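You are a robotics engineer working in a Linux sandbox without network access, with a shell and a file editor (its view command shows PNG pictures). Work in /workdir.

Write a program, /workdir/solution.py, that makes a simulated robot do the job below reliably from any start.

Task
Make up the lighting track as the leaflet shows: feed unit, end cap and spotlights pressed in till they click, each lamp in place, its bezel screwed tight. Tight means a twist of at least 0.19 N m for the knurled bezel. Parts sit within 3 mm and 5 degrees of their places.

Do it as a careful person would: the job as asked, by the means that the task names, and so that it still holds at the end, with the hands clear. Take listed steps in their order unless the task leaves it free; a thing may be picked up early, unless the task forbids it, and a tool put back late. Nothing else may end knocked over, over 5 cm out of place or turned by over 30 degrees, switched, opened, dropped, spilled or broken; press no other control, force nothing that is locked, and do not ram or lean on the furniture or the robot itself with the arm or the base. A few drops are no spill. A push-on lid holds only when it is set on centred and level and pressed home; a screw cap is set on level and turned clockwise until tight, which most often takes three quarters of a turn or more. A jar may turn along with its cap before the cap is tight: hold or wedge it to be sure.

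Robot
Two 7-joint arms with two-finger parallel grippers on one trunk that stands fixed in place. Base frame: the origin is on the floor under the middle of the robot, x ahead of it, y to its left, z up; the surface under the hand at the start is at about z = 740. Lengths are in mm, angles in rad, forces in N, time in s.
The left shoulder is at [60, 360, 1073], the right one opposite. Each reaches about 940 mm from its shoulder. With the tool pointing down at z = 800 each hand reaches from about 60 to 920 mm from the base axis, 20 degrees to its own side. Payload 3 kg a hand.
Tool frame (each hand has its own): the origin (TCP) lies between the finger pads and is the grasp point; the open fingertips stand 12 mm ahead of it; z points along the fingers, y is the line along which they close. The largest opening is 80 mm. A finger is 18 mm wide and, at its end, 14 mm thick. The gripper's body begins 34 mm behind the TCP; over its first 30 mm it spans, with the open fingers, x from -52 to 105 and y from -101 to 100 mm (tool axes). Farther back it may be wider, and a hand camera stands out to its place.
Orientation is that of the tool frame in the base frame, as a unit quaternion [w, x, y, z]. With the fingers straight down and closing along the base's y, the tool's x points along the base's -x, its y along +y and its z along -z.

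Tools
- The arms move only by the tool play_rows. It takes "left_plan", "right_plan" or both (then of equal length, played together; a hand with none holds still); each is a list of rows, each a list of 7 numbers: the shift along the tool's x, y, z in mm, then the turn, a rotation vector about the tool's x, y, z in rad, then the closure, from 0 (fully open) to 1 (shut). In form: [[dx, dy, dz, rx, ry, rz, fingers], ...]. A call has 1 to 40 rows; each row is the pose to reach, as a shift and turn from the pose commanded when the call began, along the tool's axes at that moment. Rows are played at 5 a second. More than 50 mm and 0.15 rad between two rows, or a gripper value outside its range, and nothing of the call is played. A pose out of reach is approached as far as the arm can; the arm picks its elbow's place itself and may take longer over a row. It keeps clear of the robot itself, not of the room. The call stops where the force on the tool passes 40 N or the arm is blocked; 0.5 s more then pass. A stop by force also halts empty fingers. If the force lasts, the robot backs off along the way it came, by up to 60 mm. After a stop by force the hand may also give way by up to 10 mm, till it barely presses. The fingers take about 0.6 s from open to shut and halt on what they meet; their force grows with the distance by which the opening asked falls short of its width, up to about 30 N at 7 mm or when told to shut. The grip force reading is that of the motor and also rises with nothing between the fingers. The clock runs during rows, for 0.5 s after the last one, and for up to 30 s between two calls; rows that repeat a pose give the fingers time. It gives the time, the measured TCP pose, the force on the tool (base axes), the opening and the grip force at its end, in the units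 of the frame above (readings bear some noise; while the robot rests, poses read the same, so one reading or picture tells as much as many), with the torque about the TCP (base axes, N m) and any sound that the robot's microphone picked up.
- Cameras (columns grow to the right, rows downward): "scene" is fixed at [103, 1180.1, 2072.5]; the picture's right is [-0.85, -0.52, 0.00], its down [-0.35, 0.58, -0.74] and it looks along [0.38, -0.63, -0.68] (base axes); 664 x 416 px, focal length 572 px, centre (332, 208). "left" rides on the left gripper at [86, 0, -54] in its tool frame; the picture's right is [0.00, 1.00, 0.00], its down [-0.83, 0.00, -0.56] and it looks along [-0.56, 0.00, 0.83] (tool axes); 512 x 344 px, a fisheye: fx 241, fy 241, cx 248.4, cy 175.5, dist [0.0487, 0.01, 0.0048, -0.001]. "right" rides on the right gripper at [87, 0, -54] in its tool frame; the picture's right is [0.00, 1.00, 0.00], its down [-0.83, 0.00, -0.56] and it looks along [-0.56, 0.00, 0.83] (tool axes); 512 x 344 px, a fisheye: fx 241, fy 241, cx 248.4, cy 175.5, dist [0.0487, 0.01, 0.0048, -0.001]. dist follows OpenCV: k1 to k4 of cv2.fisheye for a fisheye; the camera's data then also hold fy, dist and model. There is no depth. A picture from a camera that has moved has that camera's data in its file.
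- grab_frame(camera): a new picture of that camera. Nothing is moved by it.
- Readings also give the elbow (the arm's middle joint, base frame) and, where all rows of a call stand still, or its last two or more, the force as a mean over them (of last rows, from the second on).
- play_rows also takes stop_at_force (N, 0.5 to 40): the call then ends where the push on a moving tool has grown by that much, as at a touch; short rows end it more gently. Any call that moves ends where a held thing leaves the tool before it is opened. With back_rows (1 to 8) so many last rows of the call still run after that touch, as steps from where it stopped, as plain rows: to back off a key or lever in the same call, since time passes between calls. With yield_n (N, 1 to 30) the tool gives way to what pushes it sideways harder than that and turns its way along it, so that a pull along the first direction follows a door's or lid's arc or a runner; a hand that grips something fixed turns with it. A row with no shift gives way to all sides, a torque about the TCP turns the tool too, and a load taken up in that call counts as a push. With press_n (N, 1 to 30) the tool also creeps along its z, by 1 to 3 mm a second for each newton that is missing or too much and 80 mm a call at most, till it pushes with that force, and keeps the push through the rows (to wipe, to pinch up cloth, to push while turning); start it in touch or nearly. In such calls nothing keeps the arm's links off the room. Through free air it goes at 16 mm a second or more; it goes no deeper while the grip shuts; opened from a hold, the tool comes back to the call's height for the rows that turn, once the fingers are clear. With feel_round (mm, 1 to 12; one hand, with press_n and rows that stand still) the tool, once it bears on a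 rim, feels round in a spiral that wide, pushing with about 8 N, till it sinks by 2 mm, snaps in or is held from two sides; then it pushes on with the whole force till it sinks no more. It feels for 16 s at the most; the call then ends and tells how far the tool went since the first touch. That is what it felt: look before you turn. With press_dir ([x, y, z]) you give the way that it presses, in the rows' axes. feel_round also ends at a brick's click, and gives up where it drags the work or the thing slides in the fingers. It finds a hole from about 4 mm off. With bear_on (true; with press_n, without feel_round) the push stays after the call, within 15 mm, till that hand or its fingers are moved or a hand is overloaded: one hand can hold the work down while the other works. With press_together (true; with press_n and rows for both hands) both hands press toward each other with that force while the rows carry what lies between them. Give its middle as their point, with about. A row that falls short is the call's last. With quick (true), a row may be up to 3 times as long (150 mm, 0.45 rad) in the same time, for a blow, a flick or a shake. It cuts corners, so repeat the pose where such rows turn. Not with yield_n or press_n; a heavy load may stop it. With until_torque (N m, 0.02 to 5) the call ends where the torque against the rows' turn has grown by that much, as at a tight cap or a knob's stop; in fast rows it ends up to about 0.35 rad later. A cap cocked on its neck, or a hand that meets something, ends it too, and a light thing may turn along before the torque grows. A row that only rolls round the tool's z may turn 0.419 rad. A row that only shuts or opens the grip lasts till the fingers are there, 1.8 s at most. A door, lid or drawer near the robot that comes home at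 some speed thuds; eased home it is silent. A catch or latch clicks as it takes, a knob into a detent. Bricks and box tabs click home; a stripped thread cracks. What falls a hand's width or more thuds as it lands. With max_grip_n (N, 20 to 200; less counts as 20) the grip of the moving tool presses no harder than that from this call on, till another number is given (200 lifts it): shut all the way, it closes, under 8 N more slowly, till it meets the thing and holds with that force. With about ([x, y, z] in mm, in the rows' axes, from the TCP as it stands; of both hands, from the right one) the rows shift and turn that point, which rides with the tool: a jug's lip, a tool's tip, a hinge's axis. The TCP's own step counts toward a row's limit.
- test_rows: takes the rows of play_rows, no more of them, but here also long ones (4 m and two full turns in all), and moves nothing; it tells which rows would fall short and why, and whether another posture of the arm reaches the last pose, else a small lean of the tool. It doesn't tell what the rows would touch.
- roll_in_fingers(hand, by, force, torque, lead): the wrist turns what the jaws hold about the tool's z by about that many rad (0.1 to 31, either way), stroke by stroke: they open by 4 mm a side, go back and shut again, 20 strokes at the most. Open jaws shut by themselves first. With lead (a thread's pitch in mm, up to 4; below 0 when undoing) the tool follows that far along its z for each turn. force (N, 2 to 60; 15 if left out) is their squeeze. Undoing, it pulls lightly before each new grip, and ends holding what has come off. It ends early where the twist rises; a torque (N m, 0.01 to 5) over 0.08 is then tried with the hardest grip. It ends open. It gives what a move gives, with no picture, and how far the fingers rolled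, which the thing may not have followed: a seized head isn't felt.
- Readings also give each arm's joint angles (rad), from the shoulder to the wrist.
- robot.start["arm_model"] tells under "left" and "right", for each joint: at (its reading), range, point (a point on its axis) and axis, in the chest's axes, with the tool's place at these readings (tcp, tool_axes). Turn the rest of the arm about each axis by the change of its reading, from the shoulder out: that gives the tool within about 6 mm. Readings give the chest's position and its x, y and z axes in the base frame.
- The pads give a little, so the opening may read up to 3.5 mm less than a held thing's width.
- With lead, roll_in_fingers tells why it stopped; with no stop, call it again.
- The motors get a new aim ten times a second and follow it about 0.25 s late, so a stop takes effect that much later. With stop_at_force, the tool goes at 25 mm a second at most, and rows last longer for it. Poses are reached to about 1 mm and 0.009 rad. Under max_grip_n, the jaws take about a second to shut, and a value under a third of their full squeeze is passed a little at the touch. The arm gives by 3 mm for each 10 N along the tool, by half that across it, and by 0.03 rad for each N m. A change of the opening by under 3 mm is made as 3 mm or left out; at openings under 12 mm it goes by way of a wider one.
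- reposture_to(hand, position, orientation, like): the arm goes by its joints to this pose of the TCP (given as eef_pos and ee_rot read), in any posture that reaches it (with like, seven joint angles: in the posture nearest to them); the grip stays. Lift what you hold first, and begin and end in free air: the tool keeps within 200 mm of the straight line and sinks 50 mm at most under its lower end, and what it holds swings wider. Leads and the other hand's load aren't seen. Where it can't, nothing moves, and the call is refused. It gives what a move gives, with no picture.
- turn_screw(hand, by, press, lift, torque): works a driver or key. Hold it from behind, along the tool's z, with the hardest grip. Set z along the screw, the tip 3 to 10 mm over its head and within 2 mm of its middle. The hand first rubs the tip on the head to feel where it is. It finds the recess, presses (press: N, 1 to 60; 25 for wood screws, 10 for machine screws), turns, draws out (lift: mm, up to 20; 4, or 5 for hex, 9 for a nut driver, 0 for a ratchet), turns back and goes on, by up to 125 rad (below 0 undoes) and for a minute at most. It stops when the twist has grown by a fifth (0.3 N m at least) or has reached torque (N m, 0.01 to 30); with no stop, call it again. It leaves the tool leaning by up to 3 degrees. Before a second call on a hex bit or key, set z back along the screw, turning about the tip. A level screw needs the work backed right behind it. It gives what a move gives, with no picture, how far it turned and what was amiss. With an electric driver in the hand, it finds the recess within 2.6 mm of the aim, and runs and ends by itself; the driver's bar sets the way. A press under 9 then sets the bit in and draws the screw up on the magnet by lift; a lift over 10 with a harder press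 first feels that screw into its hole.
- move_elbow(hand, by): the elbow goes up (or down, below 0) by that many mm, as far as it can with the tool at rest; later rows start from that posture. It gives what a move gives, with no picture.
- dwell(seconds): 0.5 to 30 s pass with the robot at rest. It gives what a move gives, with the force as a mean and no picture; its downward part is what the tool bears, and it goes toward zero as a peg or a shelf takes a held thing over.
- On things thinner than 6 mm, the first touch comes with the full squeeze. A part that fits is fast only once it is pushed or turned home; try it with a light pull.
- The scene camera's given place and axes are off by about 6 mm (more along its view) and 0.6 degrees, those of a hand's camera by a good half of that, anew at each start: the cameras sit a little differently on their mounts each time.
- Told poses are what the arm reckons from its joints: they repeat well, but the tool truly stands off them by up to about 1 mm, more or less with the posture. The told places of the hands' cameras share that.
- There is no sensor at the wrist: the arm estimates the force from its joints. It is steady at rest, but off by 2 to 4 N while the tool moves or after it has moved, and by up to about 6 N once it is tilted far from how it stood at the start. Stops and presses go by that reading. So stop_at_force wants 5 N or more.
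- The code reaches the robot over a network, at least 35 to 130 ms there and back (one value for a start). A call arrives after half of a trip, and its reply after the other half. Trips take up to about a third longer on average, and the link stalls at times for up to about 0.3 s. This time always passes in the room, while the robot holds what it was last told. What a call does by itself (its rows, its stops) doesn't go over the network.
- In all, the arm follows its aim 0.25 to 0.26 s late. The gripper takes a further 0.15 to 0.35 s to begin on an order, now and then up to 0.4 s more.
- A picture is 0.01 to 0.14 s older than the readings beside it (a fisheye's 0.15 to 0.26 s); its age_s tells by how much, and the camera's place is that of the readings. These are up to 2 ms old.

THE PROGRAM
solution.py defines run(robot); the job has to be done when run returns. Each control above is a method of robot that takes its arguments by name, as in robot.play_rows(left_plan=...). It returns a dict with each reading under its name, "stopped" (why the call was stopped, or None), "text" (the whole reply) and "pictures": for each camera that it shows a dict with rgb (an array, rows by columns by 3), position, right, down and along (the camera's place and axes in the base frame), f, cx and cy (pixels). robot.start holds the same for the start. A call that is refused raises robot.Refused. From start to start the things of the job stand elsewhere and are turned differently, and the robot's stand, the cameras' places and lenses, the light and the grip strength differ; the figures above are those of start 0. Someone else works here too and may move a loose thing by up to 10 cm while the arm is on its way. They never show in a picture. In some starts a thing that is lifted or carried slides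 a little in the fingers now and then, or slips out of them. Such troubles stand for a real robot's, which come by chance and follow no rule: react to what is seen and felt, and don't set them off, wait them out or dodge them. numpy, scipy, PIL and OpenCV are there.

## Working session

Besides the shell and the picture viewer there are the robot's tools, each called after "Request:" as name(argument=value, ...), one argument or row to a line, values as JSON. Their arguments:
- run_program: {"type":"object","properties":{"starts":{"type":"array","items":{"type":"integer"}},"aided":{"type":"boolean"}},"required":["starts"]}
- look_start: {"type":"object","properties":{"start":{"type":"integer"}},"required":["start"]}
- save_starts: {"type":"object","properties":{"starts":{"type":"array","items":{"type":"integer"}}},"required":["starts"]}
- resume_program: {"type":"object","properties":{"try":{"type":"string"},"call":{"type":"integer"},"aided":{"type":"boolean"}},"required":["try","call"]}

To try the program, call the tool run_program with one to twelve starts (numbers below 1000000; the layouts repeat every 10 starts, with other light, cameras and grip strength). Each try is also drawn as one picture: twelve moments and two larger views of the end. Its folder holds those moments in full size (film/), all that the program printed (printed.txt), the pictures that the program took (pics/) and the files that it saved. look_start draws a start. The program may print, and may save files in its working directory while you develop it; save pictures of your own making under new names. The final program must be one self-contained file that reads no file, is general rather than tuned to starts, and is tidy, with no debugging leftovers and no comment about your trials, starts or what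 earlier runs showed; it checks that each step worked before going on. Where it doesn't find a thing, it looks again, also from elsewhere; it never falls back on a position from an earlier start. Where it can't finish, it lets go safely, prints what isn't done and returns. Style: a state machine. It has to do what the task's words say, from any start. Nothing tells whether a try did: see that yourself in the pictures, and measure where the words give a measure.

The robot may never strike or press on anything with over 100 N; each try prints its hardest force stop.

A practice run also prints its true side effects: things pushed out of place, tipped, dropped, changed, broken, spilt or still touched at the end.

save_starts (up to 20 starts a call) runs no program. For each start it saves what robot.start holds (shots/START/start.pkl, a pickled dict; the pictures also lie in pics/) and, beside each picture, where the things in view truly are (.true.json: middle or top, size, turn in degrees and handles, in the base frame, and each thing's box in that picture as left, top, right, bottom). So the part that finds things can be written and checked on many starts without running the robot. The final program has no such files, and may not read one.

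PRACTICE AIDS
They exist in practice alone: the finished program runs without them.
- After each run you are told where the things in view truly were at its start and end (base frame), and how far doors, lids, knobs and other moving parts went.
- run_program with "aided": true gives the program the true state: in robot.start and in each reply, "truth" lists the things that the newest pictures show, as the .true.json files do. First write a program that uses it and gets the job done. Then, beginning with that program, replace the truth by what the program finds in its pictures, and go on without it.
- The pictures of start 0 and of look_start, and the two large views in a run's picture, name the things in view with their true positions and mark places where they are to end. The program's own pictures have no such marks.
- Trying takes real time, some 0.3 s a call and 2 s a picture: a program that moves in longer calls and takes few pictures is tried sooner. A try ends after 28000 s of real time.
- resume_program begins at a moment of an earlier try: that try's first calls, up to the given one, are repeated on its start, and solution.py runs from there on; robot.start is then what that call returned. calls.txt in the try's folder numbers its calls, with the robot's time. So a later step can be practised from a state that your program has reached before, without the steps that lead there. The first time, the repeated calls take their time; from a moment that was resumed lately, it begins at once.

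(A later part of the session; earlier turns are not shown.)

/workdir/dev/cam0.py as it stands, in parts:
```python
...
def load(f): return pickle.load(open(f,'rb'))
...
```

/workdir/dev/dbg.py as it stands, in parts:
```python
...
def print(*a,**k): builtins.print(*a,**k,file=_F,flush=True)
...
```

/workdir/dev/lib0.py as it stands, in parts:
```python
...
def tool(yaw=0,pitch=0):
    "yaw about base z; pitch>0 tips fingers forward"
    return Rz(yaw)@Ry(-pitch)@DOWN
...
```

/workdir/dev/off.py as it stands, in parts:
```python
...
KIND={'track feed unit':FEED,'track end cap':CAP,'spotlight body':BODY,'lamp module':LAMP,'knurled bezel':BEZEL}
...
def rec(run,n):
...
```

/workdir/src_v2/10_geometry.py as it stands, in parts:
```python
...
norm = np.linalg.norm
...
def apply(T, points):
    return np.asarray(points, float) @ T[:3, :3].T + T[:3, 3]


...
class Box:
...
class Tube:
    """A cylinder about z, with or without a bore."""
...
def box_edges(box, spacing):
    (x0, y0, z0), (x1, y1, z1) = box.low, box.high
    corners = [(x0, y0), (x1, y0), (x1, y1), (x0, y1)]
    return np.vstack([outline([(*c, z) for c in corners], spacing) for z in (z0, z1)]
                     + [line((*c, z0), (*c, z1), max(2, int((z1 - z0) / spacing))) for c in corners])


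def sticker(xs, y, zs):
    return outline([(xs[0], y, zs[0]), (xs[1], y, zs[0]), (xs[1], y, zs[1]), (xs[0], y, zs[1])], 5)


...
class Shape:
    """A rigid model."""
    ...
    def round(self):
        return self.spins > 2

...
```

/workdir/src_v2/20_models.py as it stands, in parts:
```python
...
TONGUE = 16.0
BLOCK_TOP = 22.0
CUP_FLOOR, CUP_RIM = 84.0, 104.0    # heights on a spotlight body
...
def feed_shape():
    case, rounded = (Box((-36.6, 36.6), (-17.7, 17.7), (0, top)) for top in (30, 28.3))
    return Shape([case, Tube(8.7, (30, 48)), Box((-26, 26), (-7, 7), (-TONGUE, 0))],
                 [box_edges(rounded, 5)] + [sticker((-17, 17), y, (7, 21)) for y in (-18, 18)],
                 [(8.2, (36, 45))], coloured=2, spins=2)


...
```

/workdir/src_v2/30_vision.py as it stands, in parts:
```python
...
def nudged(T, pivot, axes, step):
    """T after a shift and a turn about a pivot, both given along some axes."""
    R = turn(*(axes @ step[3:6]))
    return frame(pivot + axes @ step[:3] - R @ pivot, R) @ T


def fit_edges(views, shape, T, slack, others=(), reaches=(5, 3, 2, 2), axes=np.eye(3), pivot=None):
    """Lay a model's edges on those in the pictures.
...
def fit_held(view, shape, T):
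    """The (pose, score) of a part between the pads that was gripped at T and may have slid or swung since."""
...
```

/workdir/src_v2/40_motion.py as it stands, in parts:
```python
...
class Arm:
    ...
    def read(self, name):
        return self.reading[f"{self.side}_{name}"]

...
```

View /workdir/v/a.png

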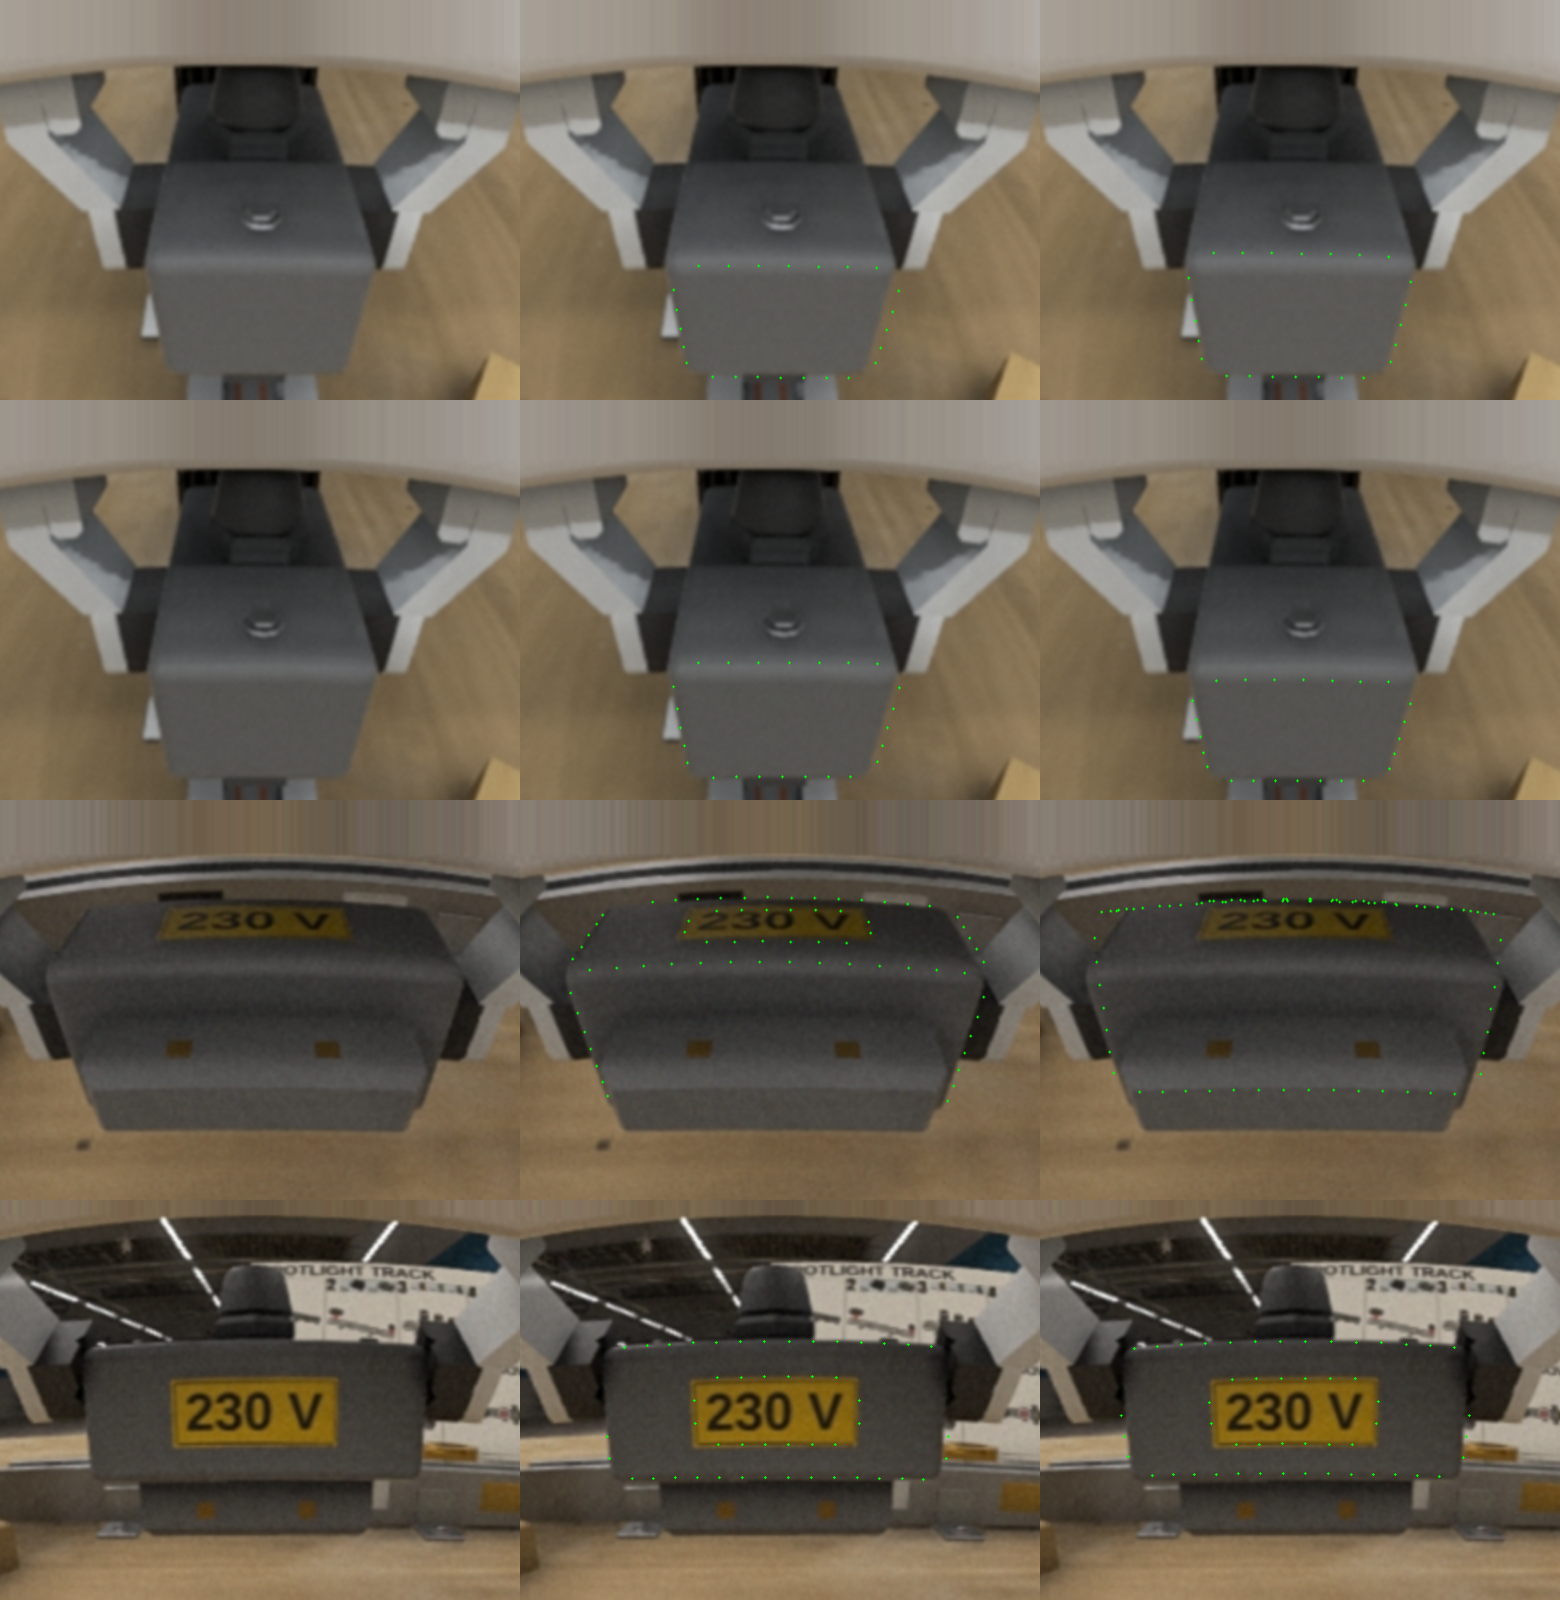

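```bash
cd /workdir; python3 - <<'E'
def sub(p,a,b,n=1):
    s=open(p).read(); assert s.count(a)>=1,(p,a); open(p,'w').write(s.replace(a,b,n))
sub('src/20_models.py','''    return Shape([case, Tube(8.7, (30, 48)), Box((-26, 26), (-7, 7), (-TONGUE, 0))],
                 [box_edges(rounded, 5)] + [sticker((-17, 17), y, (7, 21)) for y in (-18, 18)],''','''    return Shape([case, Tube(8.7, (30, 48)), LONG_TONGUE],
                 [box_edges(rounded, 5), box_edges(LONG_TONGUE, 5)] + [sticker((-17, 17), y, (7, 21)) for y in (-18, 18)],''')
sub('src/20_models.py','''BLOCK_TOP = 22.0''','''LONG_TONGUE = Box((-26, 26), (-7, 7), (-TONGUE, 0))
BLOCK_TOP = 22.0''')
sub('src/20_models.py',''' 19.5),
                  Box((-26, 26), (-7, 7), (-TONGUE, 0))],''',''' 19.5), LONG_TONGUE],''')
E
cat > dev/t20.py <<'E'
exec(open('/workdir/dev/off.py').read())
import collections
rng=np.random.default_rng(0); R=collections.defaultdict(list)
for f in sorted(sum((glob.glob(f'/workdir/runs/{p}/v*.pkl') for p in sys.argv[1:]),[])):
    r=pickle.load(open(f,'rb'))
    if r['hold'] is None or r['state'] not in('insert','set_down'): continue
    v,r,S=rec(f.split('/')[-2],int(f[-7:-4])); p=r['P']; tool=v.tool; T0=tool@r['hold']; ax=tool[:3,:3]; pv=tool[:3,3]
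    t=min((t for t in r['truth'] if KIND.get(t['name']) is p.shape),key=lambda t:norm(apply(T0,p.shape.centre)-t['centre']))
    def err(T): return np.r_[ax.T@(apply(T,p.shape.centre)-t['centre']),np.degrees(np.arccos(min(1,T[2,2])))-t['tilt']]
    sl=np.array((1.0, 0.5, 1.0, 0.005, 0.008, 0.02*(not p.shape.round)))
    def ident(T): return fit_edges([v],p.shape,T,sl,(),(6,4,3,2,2,2),ax,pv)[:2]
    A,q=ident(T0); B,qb=fit_held(v,p.shape,T0); e=err(T0)
    if norm(e[:3])>2.8 or abs(e[3])>2.2 or q<.62 or norm(err(B)[:3])>2.8 or abs(err(B)[3])>2.5: print(f[-11:-4],f'{p.name:15s} prior',np.round(e,1),f'id q{q:.2f}',np.round(err(A),1),f'multi q{qb:.2f}',np.round(err(B),1))
    R[p.shape].append([q,qb-q]+[ident(nudged(T0,pv,ax,np.array(d)))[1] for d in((0,0,-3,0,0,0),(0,0,-6,0,0,0),(4,0,0,0,0,0),(0,0,0,0,.1,0),(0,0,0,0,-.2,0))])
for k,a in R.items():
    a=np.array(a); print([n for n,s in KIND.items() if s is k][0],len(a)); print(' ',np.percentile(a,10,0),'\n ',np.percentile(a,90,0))
E
export OMP_NUM_THREADS=1 OPENBLAS_NUM_THREADS=1; timeout 560 python3 dev/t20.py '016_*'
```

```text
26/v058 feed unit       prior [ 0.2  0.3 -0.1  0.4] id q0.38 [-0.3  0.5 -0.6  0.4] multi q0.70 [-1.   0.5  2.8  4.9]
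26/v059 feed unit       prior [-0.7  0.4  3.4  3. ] id q0.75 [-1.3  0.3  2.9  3. ] multi q0.75 [-0.6  0.3  2.9  3. ]
26/v062 feed unit       prior [ 0.4 -0.  -0.5 -0.6] id q0.56 [ 0.2  0.1 -0.2 -0.6] multi q0.76 [-0.4  0.2  1.   2.4]
28/v058 black bezel     prior [-2.4 -0.1 -2.3 -2.7] id q0.59 [ 0.  -0.   0.4 -2.4] multi q0.71 [ 0.7 -0.1  1.8 -0.2]
36/v024 feed unit       prior [-1.4 -0.1 -0.5 -0.2] id q0.49 [-2.1  0.5 -0.   0.3] multi q0.63 [-3.5  0.1 -2.5 21.7]
36/v039 feed unit       prior [-0.5 -0.4 -1.8 -0.5] id q0.70 [ 0.4 -0.2 -2.4 -0.4] multi q0.71 [ 2.4 -1.3 -3.8  1.2]
36/v083 feed unit       prior [-1.1  0.1 -1.5 -0.3] id q0.70 [-0.1  0.6 -1.9  0.2] multi q0.74 [ 1.6 -0.6 -3.2  0.5]
36/v088 end cap         prior [ 0.1 -0.9  0.6 -0.3] id q0.71 [ 0.6 -0.4  0.8 -0.1] multi q0.74 [ 4.2 -0.2 -1.  -0.8]
38/v017 end cap         prior [ 0.6 -0.7  0.6  0.2] id q0.50 [ 0.3 -0.2  0.9  0.1] multi q0.67 [ 0.  -0.4 -5.7 16.1]
38/v018 end cap         prior [-0.8 -0.1 -6.3 16.1] id q0.75 [-1.3 -0.3 -6.6 16.1] multi q0.75 [-0.6 -0.3 -6.6 16.1]
38/v019 end cap         prior [  0.6  -0.5  -6.6 -15.4] id q0.59 [ -0.2  -0.6  -6.7 -15.3] multi q0.70 [-0.1 -0.  -3.8 -8.4]
38/v026 end cap         prior [ 1.2  1.   0.8 -0.5] id q0.70 [ 2.   1.6  0.6 -0.6] multi q0.70 [ 2.7  1.6  0.6 -0.6]
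41/v017 end cap         prior [-1.8  0.8 -0.4  0.5] id q0.80 [-2.7  1.6 -0.1  0.7] multi q0.87 [-2.8  2.2  0.5  0.6]
43/v017 end cap         prior [-0.2  0.3  0.7  0.2] id q0.57 [-0.3  0.2  1.1  0.3] multi q0.68 [-1.2 -0.   2.3  1.6]
track feed unit 14
  [0.51 0.   0.46 0.26 0.26 0.38 0.35] 
  [0.79 0.18 0.77 0.62 0.7  0.64 0.64]
track end cap 11
  [0.57 0.   0.51 0.2  0.42 0.65 0.41] 
  [0.75 0.11 0.71 0.52 0.72 0.76 0.63]
knurled bezel 41
  [0.69 0.   0.37 0.23 0.49 0.44 0.32] 
  [0.8  0.   0.78 0.41 0.75 0.58 0.52]
spotlight body 23
  [0.73 0.   0.67 0.6  0.51 0.42 0.42] 
  [0.87 0.   0.84 0.79 0.73 0.54 0.61]
lamp module 31
  [0.85 0.   0.56 0.26 0.33 0.47 0.35] 
  [0.93 0.   0.91 0.35 0.86 0.61 0.44]
```

```bash
cd /workdir && ls && wc -l src/*.py && ls runs | tail -20 && ls dev
```

```text
__pycache__
dev
pics
runs
shots
solution.py
src
src_v1
src_v2
start0
v
  234 src/10_geometry.py
  135 src/20_models.py
  453 src/30_vision.py
  181 src/40_motion.py
  302 src/50_planning.py
  441 src/60_job.py
 1746 total
015_start30
015_start31
015_start32
015_start33
015_start34
015_start35
015_start36
015_start37
015_start38
015_start39
015_start40
015_start41
016_start20
016_start26
016_start28
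016_start36
016_start37
016_start38
016_start41
016_start43
build.py
cam0.py
dbg.py
drop.py
drops.py
eng.py
exp2.py
exp3.py
exp4.py
exp5.py
exp6.py
exp7.py
fit_track.py
lib0.py
log.py
mont.py
off.py
sb.sh
scene10.pkl
scene11.pkl
scene12.pkl
scene13.pkl
scene14.pkl
scene15.pkl
scene16.pkl
scene17.pkl
scene18.pkl
scene19.pkl
t1.py
t10.py
t11.py
t12.py
t13.py
t14.py
t15.py
t16.py
t17.py
t18.py
t19.py
t2.py
t20.py
t3.py
t4.py
t5.py
t6.py
t7.py
t8.py
t9.py
v.py
```

```bash
cd /workdir && cat src/10_geometry.py src/20_models.py
```

```text
"""Make up a lighting track with a two-armed robot.

The hand cameras find every part by its colour and fix its pose by fitting the edges of a
model.  A planner picks a grasp that is in reach and clear of everything else, both where the
part lies and where it goes.  A state machine takes the parts in the leaflet's order and checks
each step by touch, sound and sight.  Lengths are in mm, angles in rad, forces in N; poses are
4 x 4 matrices in the base frame.
"""
import re
from contextlib import suppress
from dataclasses import dataclass, field, replace
from enum import Enum, auto
from functools import lru_cache

import cv2
import numpy as np
from scipy.spatial import ConvexHull
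from scipy.spatial.transform import Rotation

TABLE = 740.0
WORKSPACE = ((400.0, 1060.0), (-520.0, 860.0))      # x and y range in which parts are sought
UP = np.array([0.0, 0.0, 1.0])
DOWN = np.diag([-1.0, 1.0, -1.0])                   # the tool's axes with the fingers straight down

inv = np.linalg.inv
norm = np.linalg.norm


# ---------------------------------------------------------------------------- poses and solids

def turn(x=0.0, y=0.0, z=0.0):
    return Rotation.from_rotvec([x, y, z]).as_matrix()


def turn_vector(R):
    return Rotation.from_matrix(R).as_rotvec()


def frame(p=(0.0, 0.0, 0.0), R=None):
    T = np.eye(4)
    T[:3, 3] = p
    if R is not None:
        T[:3, :3] = R
    return T


def apply(T, points):
    return np.asarray(points, float) @ T[:3, :3].T + T[:3, 3]


def shifted(T, by):
    return frame(by) @ T


def spun(T, by):
    """T turned about its own z."""
    return T @ frame(R=turn(z=by))


def lifted(T, by):
    return shifted(T, by * UP)


def angle_between(A, B):
    return norm(turn_vector(A[:3, :3].T @ B[:3, :3]))


def wrap(angle):
    return (angle + np.pi) % (2 * np.pi) - np.pi


def grid(*axes):
    return np.stack(np.meshgrid(*axes, indexing="ij"), -1).reshape(-1, len(axes))


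class Box:
    def __init__(self, xs, ys, zs):
        self.low, self.high = np.sort(np.array([xs, ys, zs], float)).T

    def span(self, origin, rays, grow):
        """The stretch of each ray that lies inside."""
        a, b = (self.low - grow - origin) / rays, (self.high + grow - origin) / rays
        return np.minimum(a, b).max(1), np.maximum(a, b).min(1)

    def distance(self, points):
        gap = np.maximum(self.low - points, points - self.high)
        return norm(np.maximum(gap, 0), axis=1) + np.minimum(gap.max(1), 0)

    def skin(self, step):
        points = grid(*[np.linspace(a, b, 2 + int((b - a) / step)) for a, b in zip(self.low, self.high)])
        return points[self.distance(points) > -1e-6]


class Tube:
    """A cylinder about z, with or without a bore."""

    def __init__(self, radius, zs, bore=0.0):
        self.radius, self.bore = radius, bore
        self.low, self.high = np.array([[-radius, -radius, zs[0]], [radius, radius, zs[1]]], float)

    def span(self, origin, rays, grow):
        a, b = (rays[:, :2] ** 2).sum(1), rays[:, :2] @ origin[:2]

        def within(radius):
            square = b * b - a * (origin[:2] @ origin[:2] - radius ** 2)
            root = np.sqrt(np.maximum(square, 0))
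            return np.where(square > 0, (-b - root) / a, np.inf), np.where(square > 0, (root - b) / a, -np.inf)

        enter, leave = within(self.radius + grow)
        ends = np.array([[self.low[2] - grow], [self.high[2] + grow]]) - origin[2]
        enter = np.maximum(enter, (ends / rays[:, 2]).min(0))
        leave = np.minimum(leave, (ends / rays[:, 2]).max(0))
        if self.bore:
            first, last = within(self.bore - grow)
            enter = np.where((first <= enter) & (enter < last), last, enter)
        return enter, leave

    def distance(self, points):
        radial = norm(points[:, :2], axis=1) - self.radius
        axial = np.maximum(self.low[2] - points[:, 2], points[:, 2] - self.high[2])
        return np.hypot(np.maximum(radial, 0), np.maximum(axial, 0)) + np.minimum(np.maximum(radial, axial), 0)

    def skin(self, step):
        heights = np.linspace(self.low[2], self.high[2], 2 + int((self.high[2] - self.low[2]) / step))
        return np.vstack([circle(self.radius, z, 4 + int(7 * self.radius / step))[:, :3] for z in heights])


def cast(solids, T, eye, rays, grow=0.0):
    """How many ray lengths it is from the eye to the solids at pose T; inf where they are missed."""
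    origin, rays = apply(inv(T), eye), rays @ T[:3, :3]
    rays = np.where(np.abs(rays) < 1e-9, 1e-9, rays)
    depth = np.full(len(rays), np.inf)
    for solid in solids:
        enter, leave = solid.span(origin, rays, grow)
        depth = np.where((enter < leave) & (leave > 0), np.minimum(depth, enter), depth)
    return depth


# Edges are sampled as rows of a point and a unit tangent.

def line(a, b, count):
    a, b = np.array(a, float), np.array(b, float)
    along = np.arange(1, count + 1)[:, None] / (count + 1)
    return np.c_[a + along * (b - a), np.tile((b - a) / norm(b - a), (count, 1))]


def circle(radius, z, count=40):
    a = np.arange(count) * 2 * np.pi / count
    return np.c_[radius * np.cos(a), radius * np.sin(a), np.full(count, z), -np.sin(a), np.cos(a), 0 * a]


def outline(corners, spacing):
    return np.vstack([line(a, b, max(2, int(norm(np.subtract(a, b)) / spacing)))
                      for a, b in zip(corners, corners[1:] + corners[:1])])


def box_edges(box, spacing):
    (x0, y0, z0), (x1, y1, z1) = box.low, box.high
    corners = [(x0, y0), (x1, y0), (x1, y1), (x0, y1)]
    return np.vstack([outline([(*c, z) for c in corners], spacing) for z in (z0, z1)]
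                     + [line((*c, z0), (*c, z1), max(2, int((z1 - z0) / spacing))) for c in corners])


def sticker(xs, y, zs):
    return outline([(xs[0], y, zs[0]), (xs[1], y, zs[0]), (xs[1], y, zs[1]), (xs[0], y, zs[1])], 5)


@dataclass(eq=False)
class Shape:
    """A rigid model."""
    solids: list
    lines: list = field(default_factory=list)
    flanks: tuple = ()              # (radius, z range) of cylinders whose outline shows
    coloured: int = None            # so many of the solids have the part's colour, the others are grey
    spins: int = 1                  # in so many turns about its z it looks the same

    @property
    def round(self):
        return self.spins > 2

    def __post_init__(self):
        low = np.min([s.low for s in self.solids], 0)
        high = np.max([s.high for s in self.solids], 0)
        self.coloured = self.coloured or len(self.solids)
        self.centre, self.radius = (low + high) / 2, norm(high - low) / 2
        self.bounds = Box(*zip(low, high))
        self.skin = np.vstack([s.skin(max(7.0, self.radius / 14)) for s in self.solids])
        self.hull = self.skin[ConvexHull(self.skin).vertices]

    def edges(self, eye):
        """The edges for an eye that is given in the shape's own frame."""
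        edges = list(self.lines)
        for radius, (z0, z1) in self.flanks:
            spread = np.arccos(min(1.0, radius / norm(eye[:2])))
            for a in np.arctan2(eye[1], eye[0]) + np.array([-spread, spread]):
                x, y = radius * np.cos(a), radius * np.sin(a)
                edges.append(line((x, y, z0), (x, y, z1), max(2, int((z1 - z0) / 2.5))))
        return np.vstack(edges)

    def distance(self, T, points):
        points = apply(inv(T), points)
        return np.min([s.distance(points) for s in self.solids], 0)


def gap_between(a, A, b, B, far=30.0):
    """The distance between shape a at pose A and shape b at pose B, or far if it is more."""
    gap = far
    if norm(apply(A, a.centre) - apply(B, b.centre)) < a.radius + b.radius + far:
        for skin, shape, T in ((a.skin, b, inv(B) @ A), (b.skin, a, inv(A) @ B)):
            points = apply(T, skin)
            points = points[shape.bounds.distance(points) < gap]
            if len(points):
                gap = min(gap, *(solid.distance(points).min() for solid in shape.solids))
    return gap


def lowest(shape, T):
    return apply(T, shape.hull)[:, 2].min()


def highest(shape, T):
    return apply(T, shape.hull)[:, 2].max()


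def alike_poses(shape, T):
    """The poses in which a shape looks as it does at T."""
    return [spun(T, 2 * np.pi * k / shape.spins) for k in range(shape.spins)]


def turn_between(shape, A, B):
    """The angle between two poses of a shape, leaving aside what can't be seen."""
    if shape.round:
        return np.arccos(np.clip(A[:3, 2] @ B[:3, 2], -1, 1))
    return min(angle_between(A, each) for each in alike_poses(shape, B))
# ---------------------------------------------------------------------------- the things

# The track's x runs from the feed end to the cap end, its stickers face -y, and z = 0 is the
# table.  Parts that click in have their origin on the face that comes to lie on the track.
TRACK_TOP = 36.0
POCKETS = (-155.0, -65.0, 25.0, 115.0)
CAP_POCKET = 186.0
TONGUE = 16.0
LONG_TONGUE = Box((-26, 26), (-7, 7), (-TONGUE, 0))
BLOCK_TOP = 22.0
CUP_FLOOR, CUP_RIM = 84.0, 104.0    # heights on a spotlight body
BEZEL_TIGHT = 92.3                  # height of a tight bezel's lower edge on the body
THREAD_TRAVEL, THREAD_PITCH = 3.0, 1.5
FINGERTIP = 12.0                    # how far the fingers stand ahead of the TCP


def track_shape():
    top, web = TRACK_TOP, TRACK_TOP - 5
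    solids = [Box((194, 200), (-8, 8), (0, top)), Box((-200, 200), (-8, 8), (0, 17))]
    lines = [line((200, -18, top), (200, 18, top), 8), line((194, -8, top), (194, 8, top), 4)]
    for side in (-1, 1):
        solids.append(Box((-200, 200), (8 * side, 18 * side), (0, top)))
        lines += [line((-200, y * side, top), (194, y * side, top), 50) for y in (8, 18)]
        lines += [line((x, 18 * side, 5), (x, 18 * side, top), 5) for x in (-200, 200)]
        for x in (-110, 70):
            solids.append(Box((x - 12, x + 12), (18 * side, 42 * side), (0, 2.5)))
            lines.append(line((x - 12, 42 * side, 2.5), (x + 12, 42 * side, 2.5), 5))
            lines += [line((x + dx, 21 * side, 2.5), (x + dx, 42 * side, 2.5), 5) for dx in (-12, 12)]
    ends = [-200] + [x + dx for x in POCKETS for dx in (-28, 28)] + [CAP_POCKET - 8]
    solids += [Box(xs, (-9, 9), (0, web)) for xs in zip(ends[::2], ends[1::2])]
    lines += [line((x, -8, web), (x, 8, web), 6) for x in ends]
    lines += [sticker((x - 16, x + 16), -18.2, (12, 30)) for x in POCKETS[1:]]
    return Shape(solids, lines)


def feed_shape():
    case, rounded = (Box((-36.6, 36.6), (-17.7, 17.7), (0, top)) for top in (30, 28.3))
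    return Shape([case, Tube(8.7, (30, 48)), LONG_TONGUE],
                 [box_edges(rounded, 5), box_edges(LONG_TONGUE, 5)] + [sticker((-17, 17), y, (7, 21)) for y in (-18, 18)],
                 [(8.2, (36, 45))], coloured=2, spins=2)


def body_shape():
    base = Box((-32.7, 32.7), (-14.5, 14.5), (0, 19.5))
    return Shape([base, Tube(6, (19, 30)), Tube(25, (30, 62)), Tube(26, (62, CUP_FLOOR)),
                  Tube(26, (CUP_FLOOR, 90), 19.5), Tube(23.6, (90, CUP_RIM), 19.5), LONG_TONGUE],
                 [box_edges(base, 4), circle(23.6, CUP_RIM), circle(19.5, CUP_RIM), circle(26, 62)],
                 [(26, (63, 88)), (23.6, (92, 103)), (6, (20, 30))], coloured=6, spins=2)


def cap_shape():
    solids = [Box((-11.3, 19.3), (-17.7, 17.7), (0, 12.6)), Box((-7, 7), (-7, 7), (-15, 0)),
              Box((15.3, 19.3), (-17.7, 17.7), (-15, 0))]
    return Shape(solids, [box_edges(solids[0], 3.5)]
                 + [line((x, y, -14), (x, y, -1), 4) for box in solids[1:] for x, y in
                    grid([box.low[0], box.high[0]], [box.low[1], box.high[1]])]
                 + [outline([(15.3, -17.7, -15), (19.3, -17.7, -15), (19.3, 17.7, -15), (15.3, 17.7, -15)], 6)])


TRACK, FEED, BODY, CAP = track_shape(), feed_shape(), body_shape(), cap_shape()
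LAMP = Shape([Tube(19, (12.5, 31.6)), Tube(18.5, (0, 12.5))],
             [circle(19, 31.6), circle(19, 12.5), circle(18.5, 0.5), circle(3.5, 31.8, 12)],
             [(19, (14, 30)), (18.5, (2, 11))], coloured=1, spins=48)
BEZEL = Shape([Tube(27.7, (26, 28.7), 16), Tube(28, (0, 26), 24.5)],
              [circle(27.7, 28.7), circle(16, 28.7), circle(16, 26), circle(28, 0.5), circle(24.5, 0)],
              [(28, (3, 24))], spins=48)
BLOCK = Shape([Box((-95, 95), (-72, 72), (0, BLOCK_TOP))])
BLOCK_SLOTS = grid([-48.0, 48.0], [-43.0, 43.0], [BLOCK_TOP])
SHEET = Shape([Box((-210, 210), (0, 12), (0, 300))])    # the leaflet, hinged back about its x
SHEET_LEAN = turn(x=-0.49)


@dataclass(eq=False)
class Thing:
    name: str
    shape: Shape
    colour: str
    step: int = 0                   # its number in the leaflet
    host: object = None             # what it goes on,
    place: tuple = None             # and where in that thing's frame
    needs: object = None            # what has to be there before it
    pose: np.ndarray = None
    done: bool = False
    fast: bool = False              # it has clicked or is tight
    tumbled: bool = False           # it had to be searched for, and may not stand as it was supplied
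    last_seen: np.ndarray = None    # where to begin the search while its pose is unknown
    taken_from: np.ndarray = None
    reachable_at: np.ndarray = None     # a place where it was found to stay within reach
    setbacks: int = 0
    searches: int = 0               # that have failed in a row
    blocked: int = 0                # how often no grasp was found for it
    bad_tools: list = field(default_factory=list)       # tool poses that did not work for it

    def centre(self):
        return apply(self.pose, self.shape.centre)

    def seat(self):
        host = self.host
        return (host.pose if host.done else host.seat()) @ frame(self.place)

    def on_seat(self, within):
        seat = self.seat()
        return norm(self.pose[:3, 3] - seat[:3, 3]) < within and turn_between(self.shape, self.pose, seat) < 0.03 * within

    def rank(self):
        """Its place in the queue: the leaflet's, unless other parts keep the hand from it."""
        return self.blocked // 2, self.step

    def go_missing(self, near):
        self.pose, self.last_seen = None, near


def leaflet_parts(track):
    """What the leaflet puts on the track."""
    parts = [Thing("feed unit", FEED, "grey", 1, track, (POCKETS[0], 0, TRACK_TOP), track),
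             Thing("end cap", CAP, "black", 2, track, (CAP_POCKET, 0, TRACK_TOP), track)]
    for x, finish, tint in zip(POCKETS[1:], ("black", "white", "gold"), ("orange", "pink", "green")):
        body = Thing(f"{finish} spotlight", BODY, finish, 3, track, (x, 0, TRACK_TOP), track)
        lamp = Thing(f"{tint} lamp", LAMP, tint, 4, body, (0, 0, CUP_FLOOR), body)
        parts += [body, lamp, Thing(f"{finish} bezel", BEZEL, finish, 5, body, (0, 0, BEZEL_TIGHT), lamp)]
    return sorted(parts, key=lambda part: part.step)


@lru_cache(maxsize=None)
def fingers(opening):
    return Shape([Box((-half, half), (side * (opening / 2 + inner), side * (opening / 2 + outer)), zs)
                  for side in (-1, 1)
                  for half, inner, outer, zs in ((9, 0, 14, (-6, FINGERTIP)), (10, 10, 22, (-16, -6)), (11, 12, 28, (-34, -16)))])


PALM = Shape([Box((-21, 21), (-102, 102), (-60, -34)), Box((-30, 30), (-104, 104), (-118, -60)),
              Box((-53, -28), (-17, 17), (-84, -43)), Box((74, 110), (-16, 16), (-86, -47)),
              Box((30, 74), (-8, 8), (-100, -72)), Tube(47, (-290, -105))])
```

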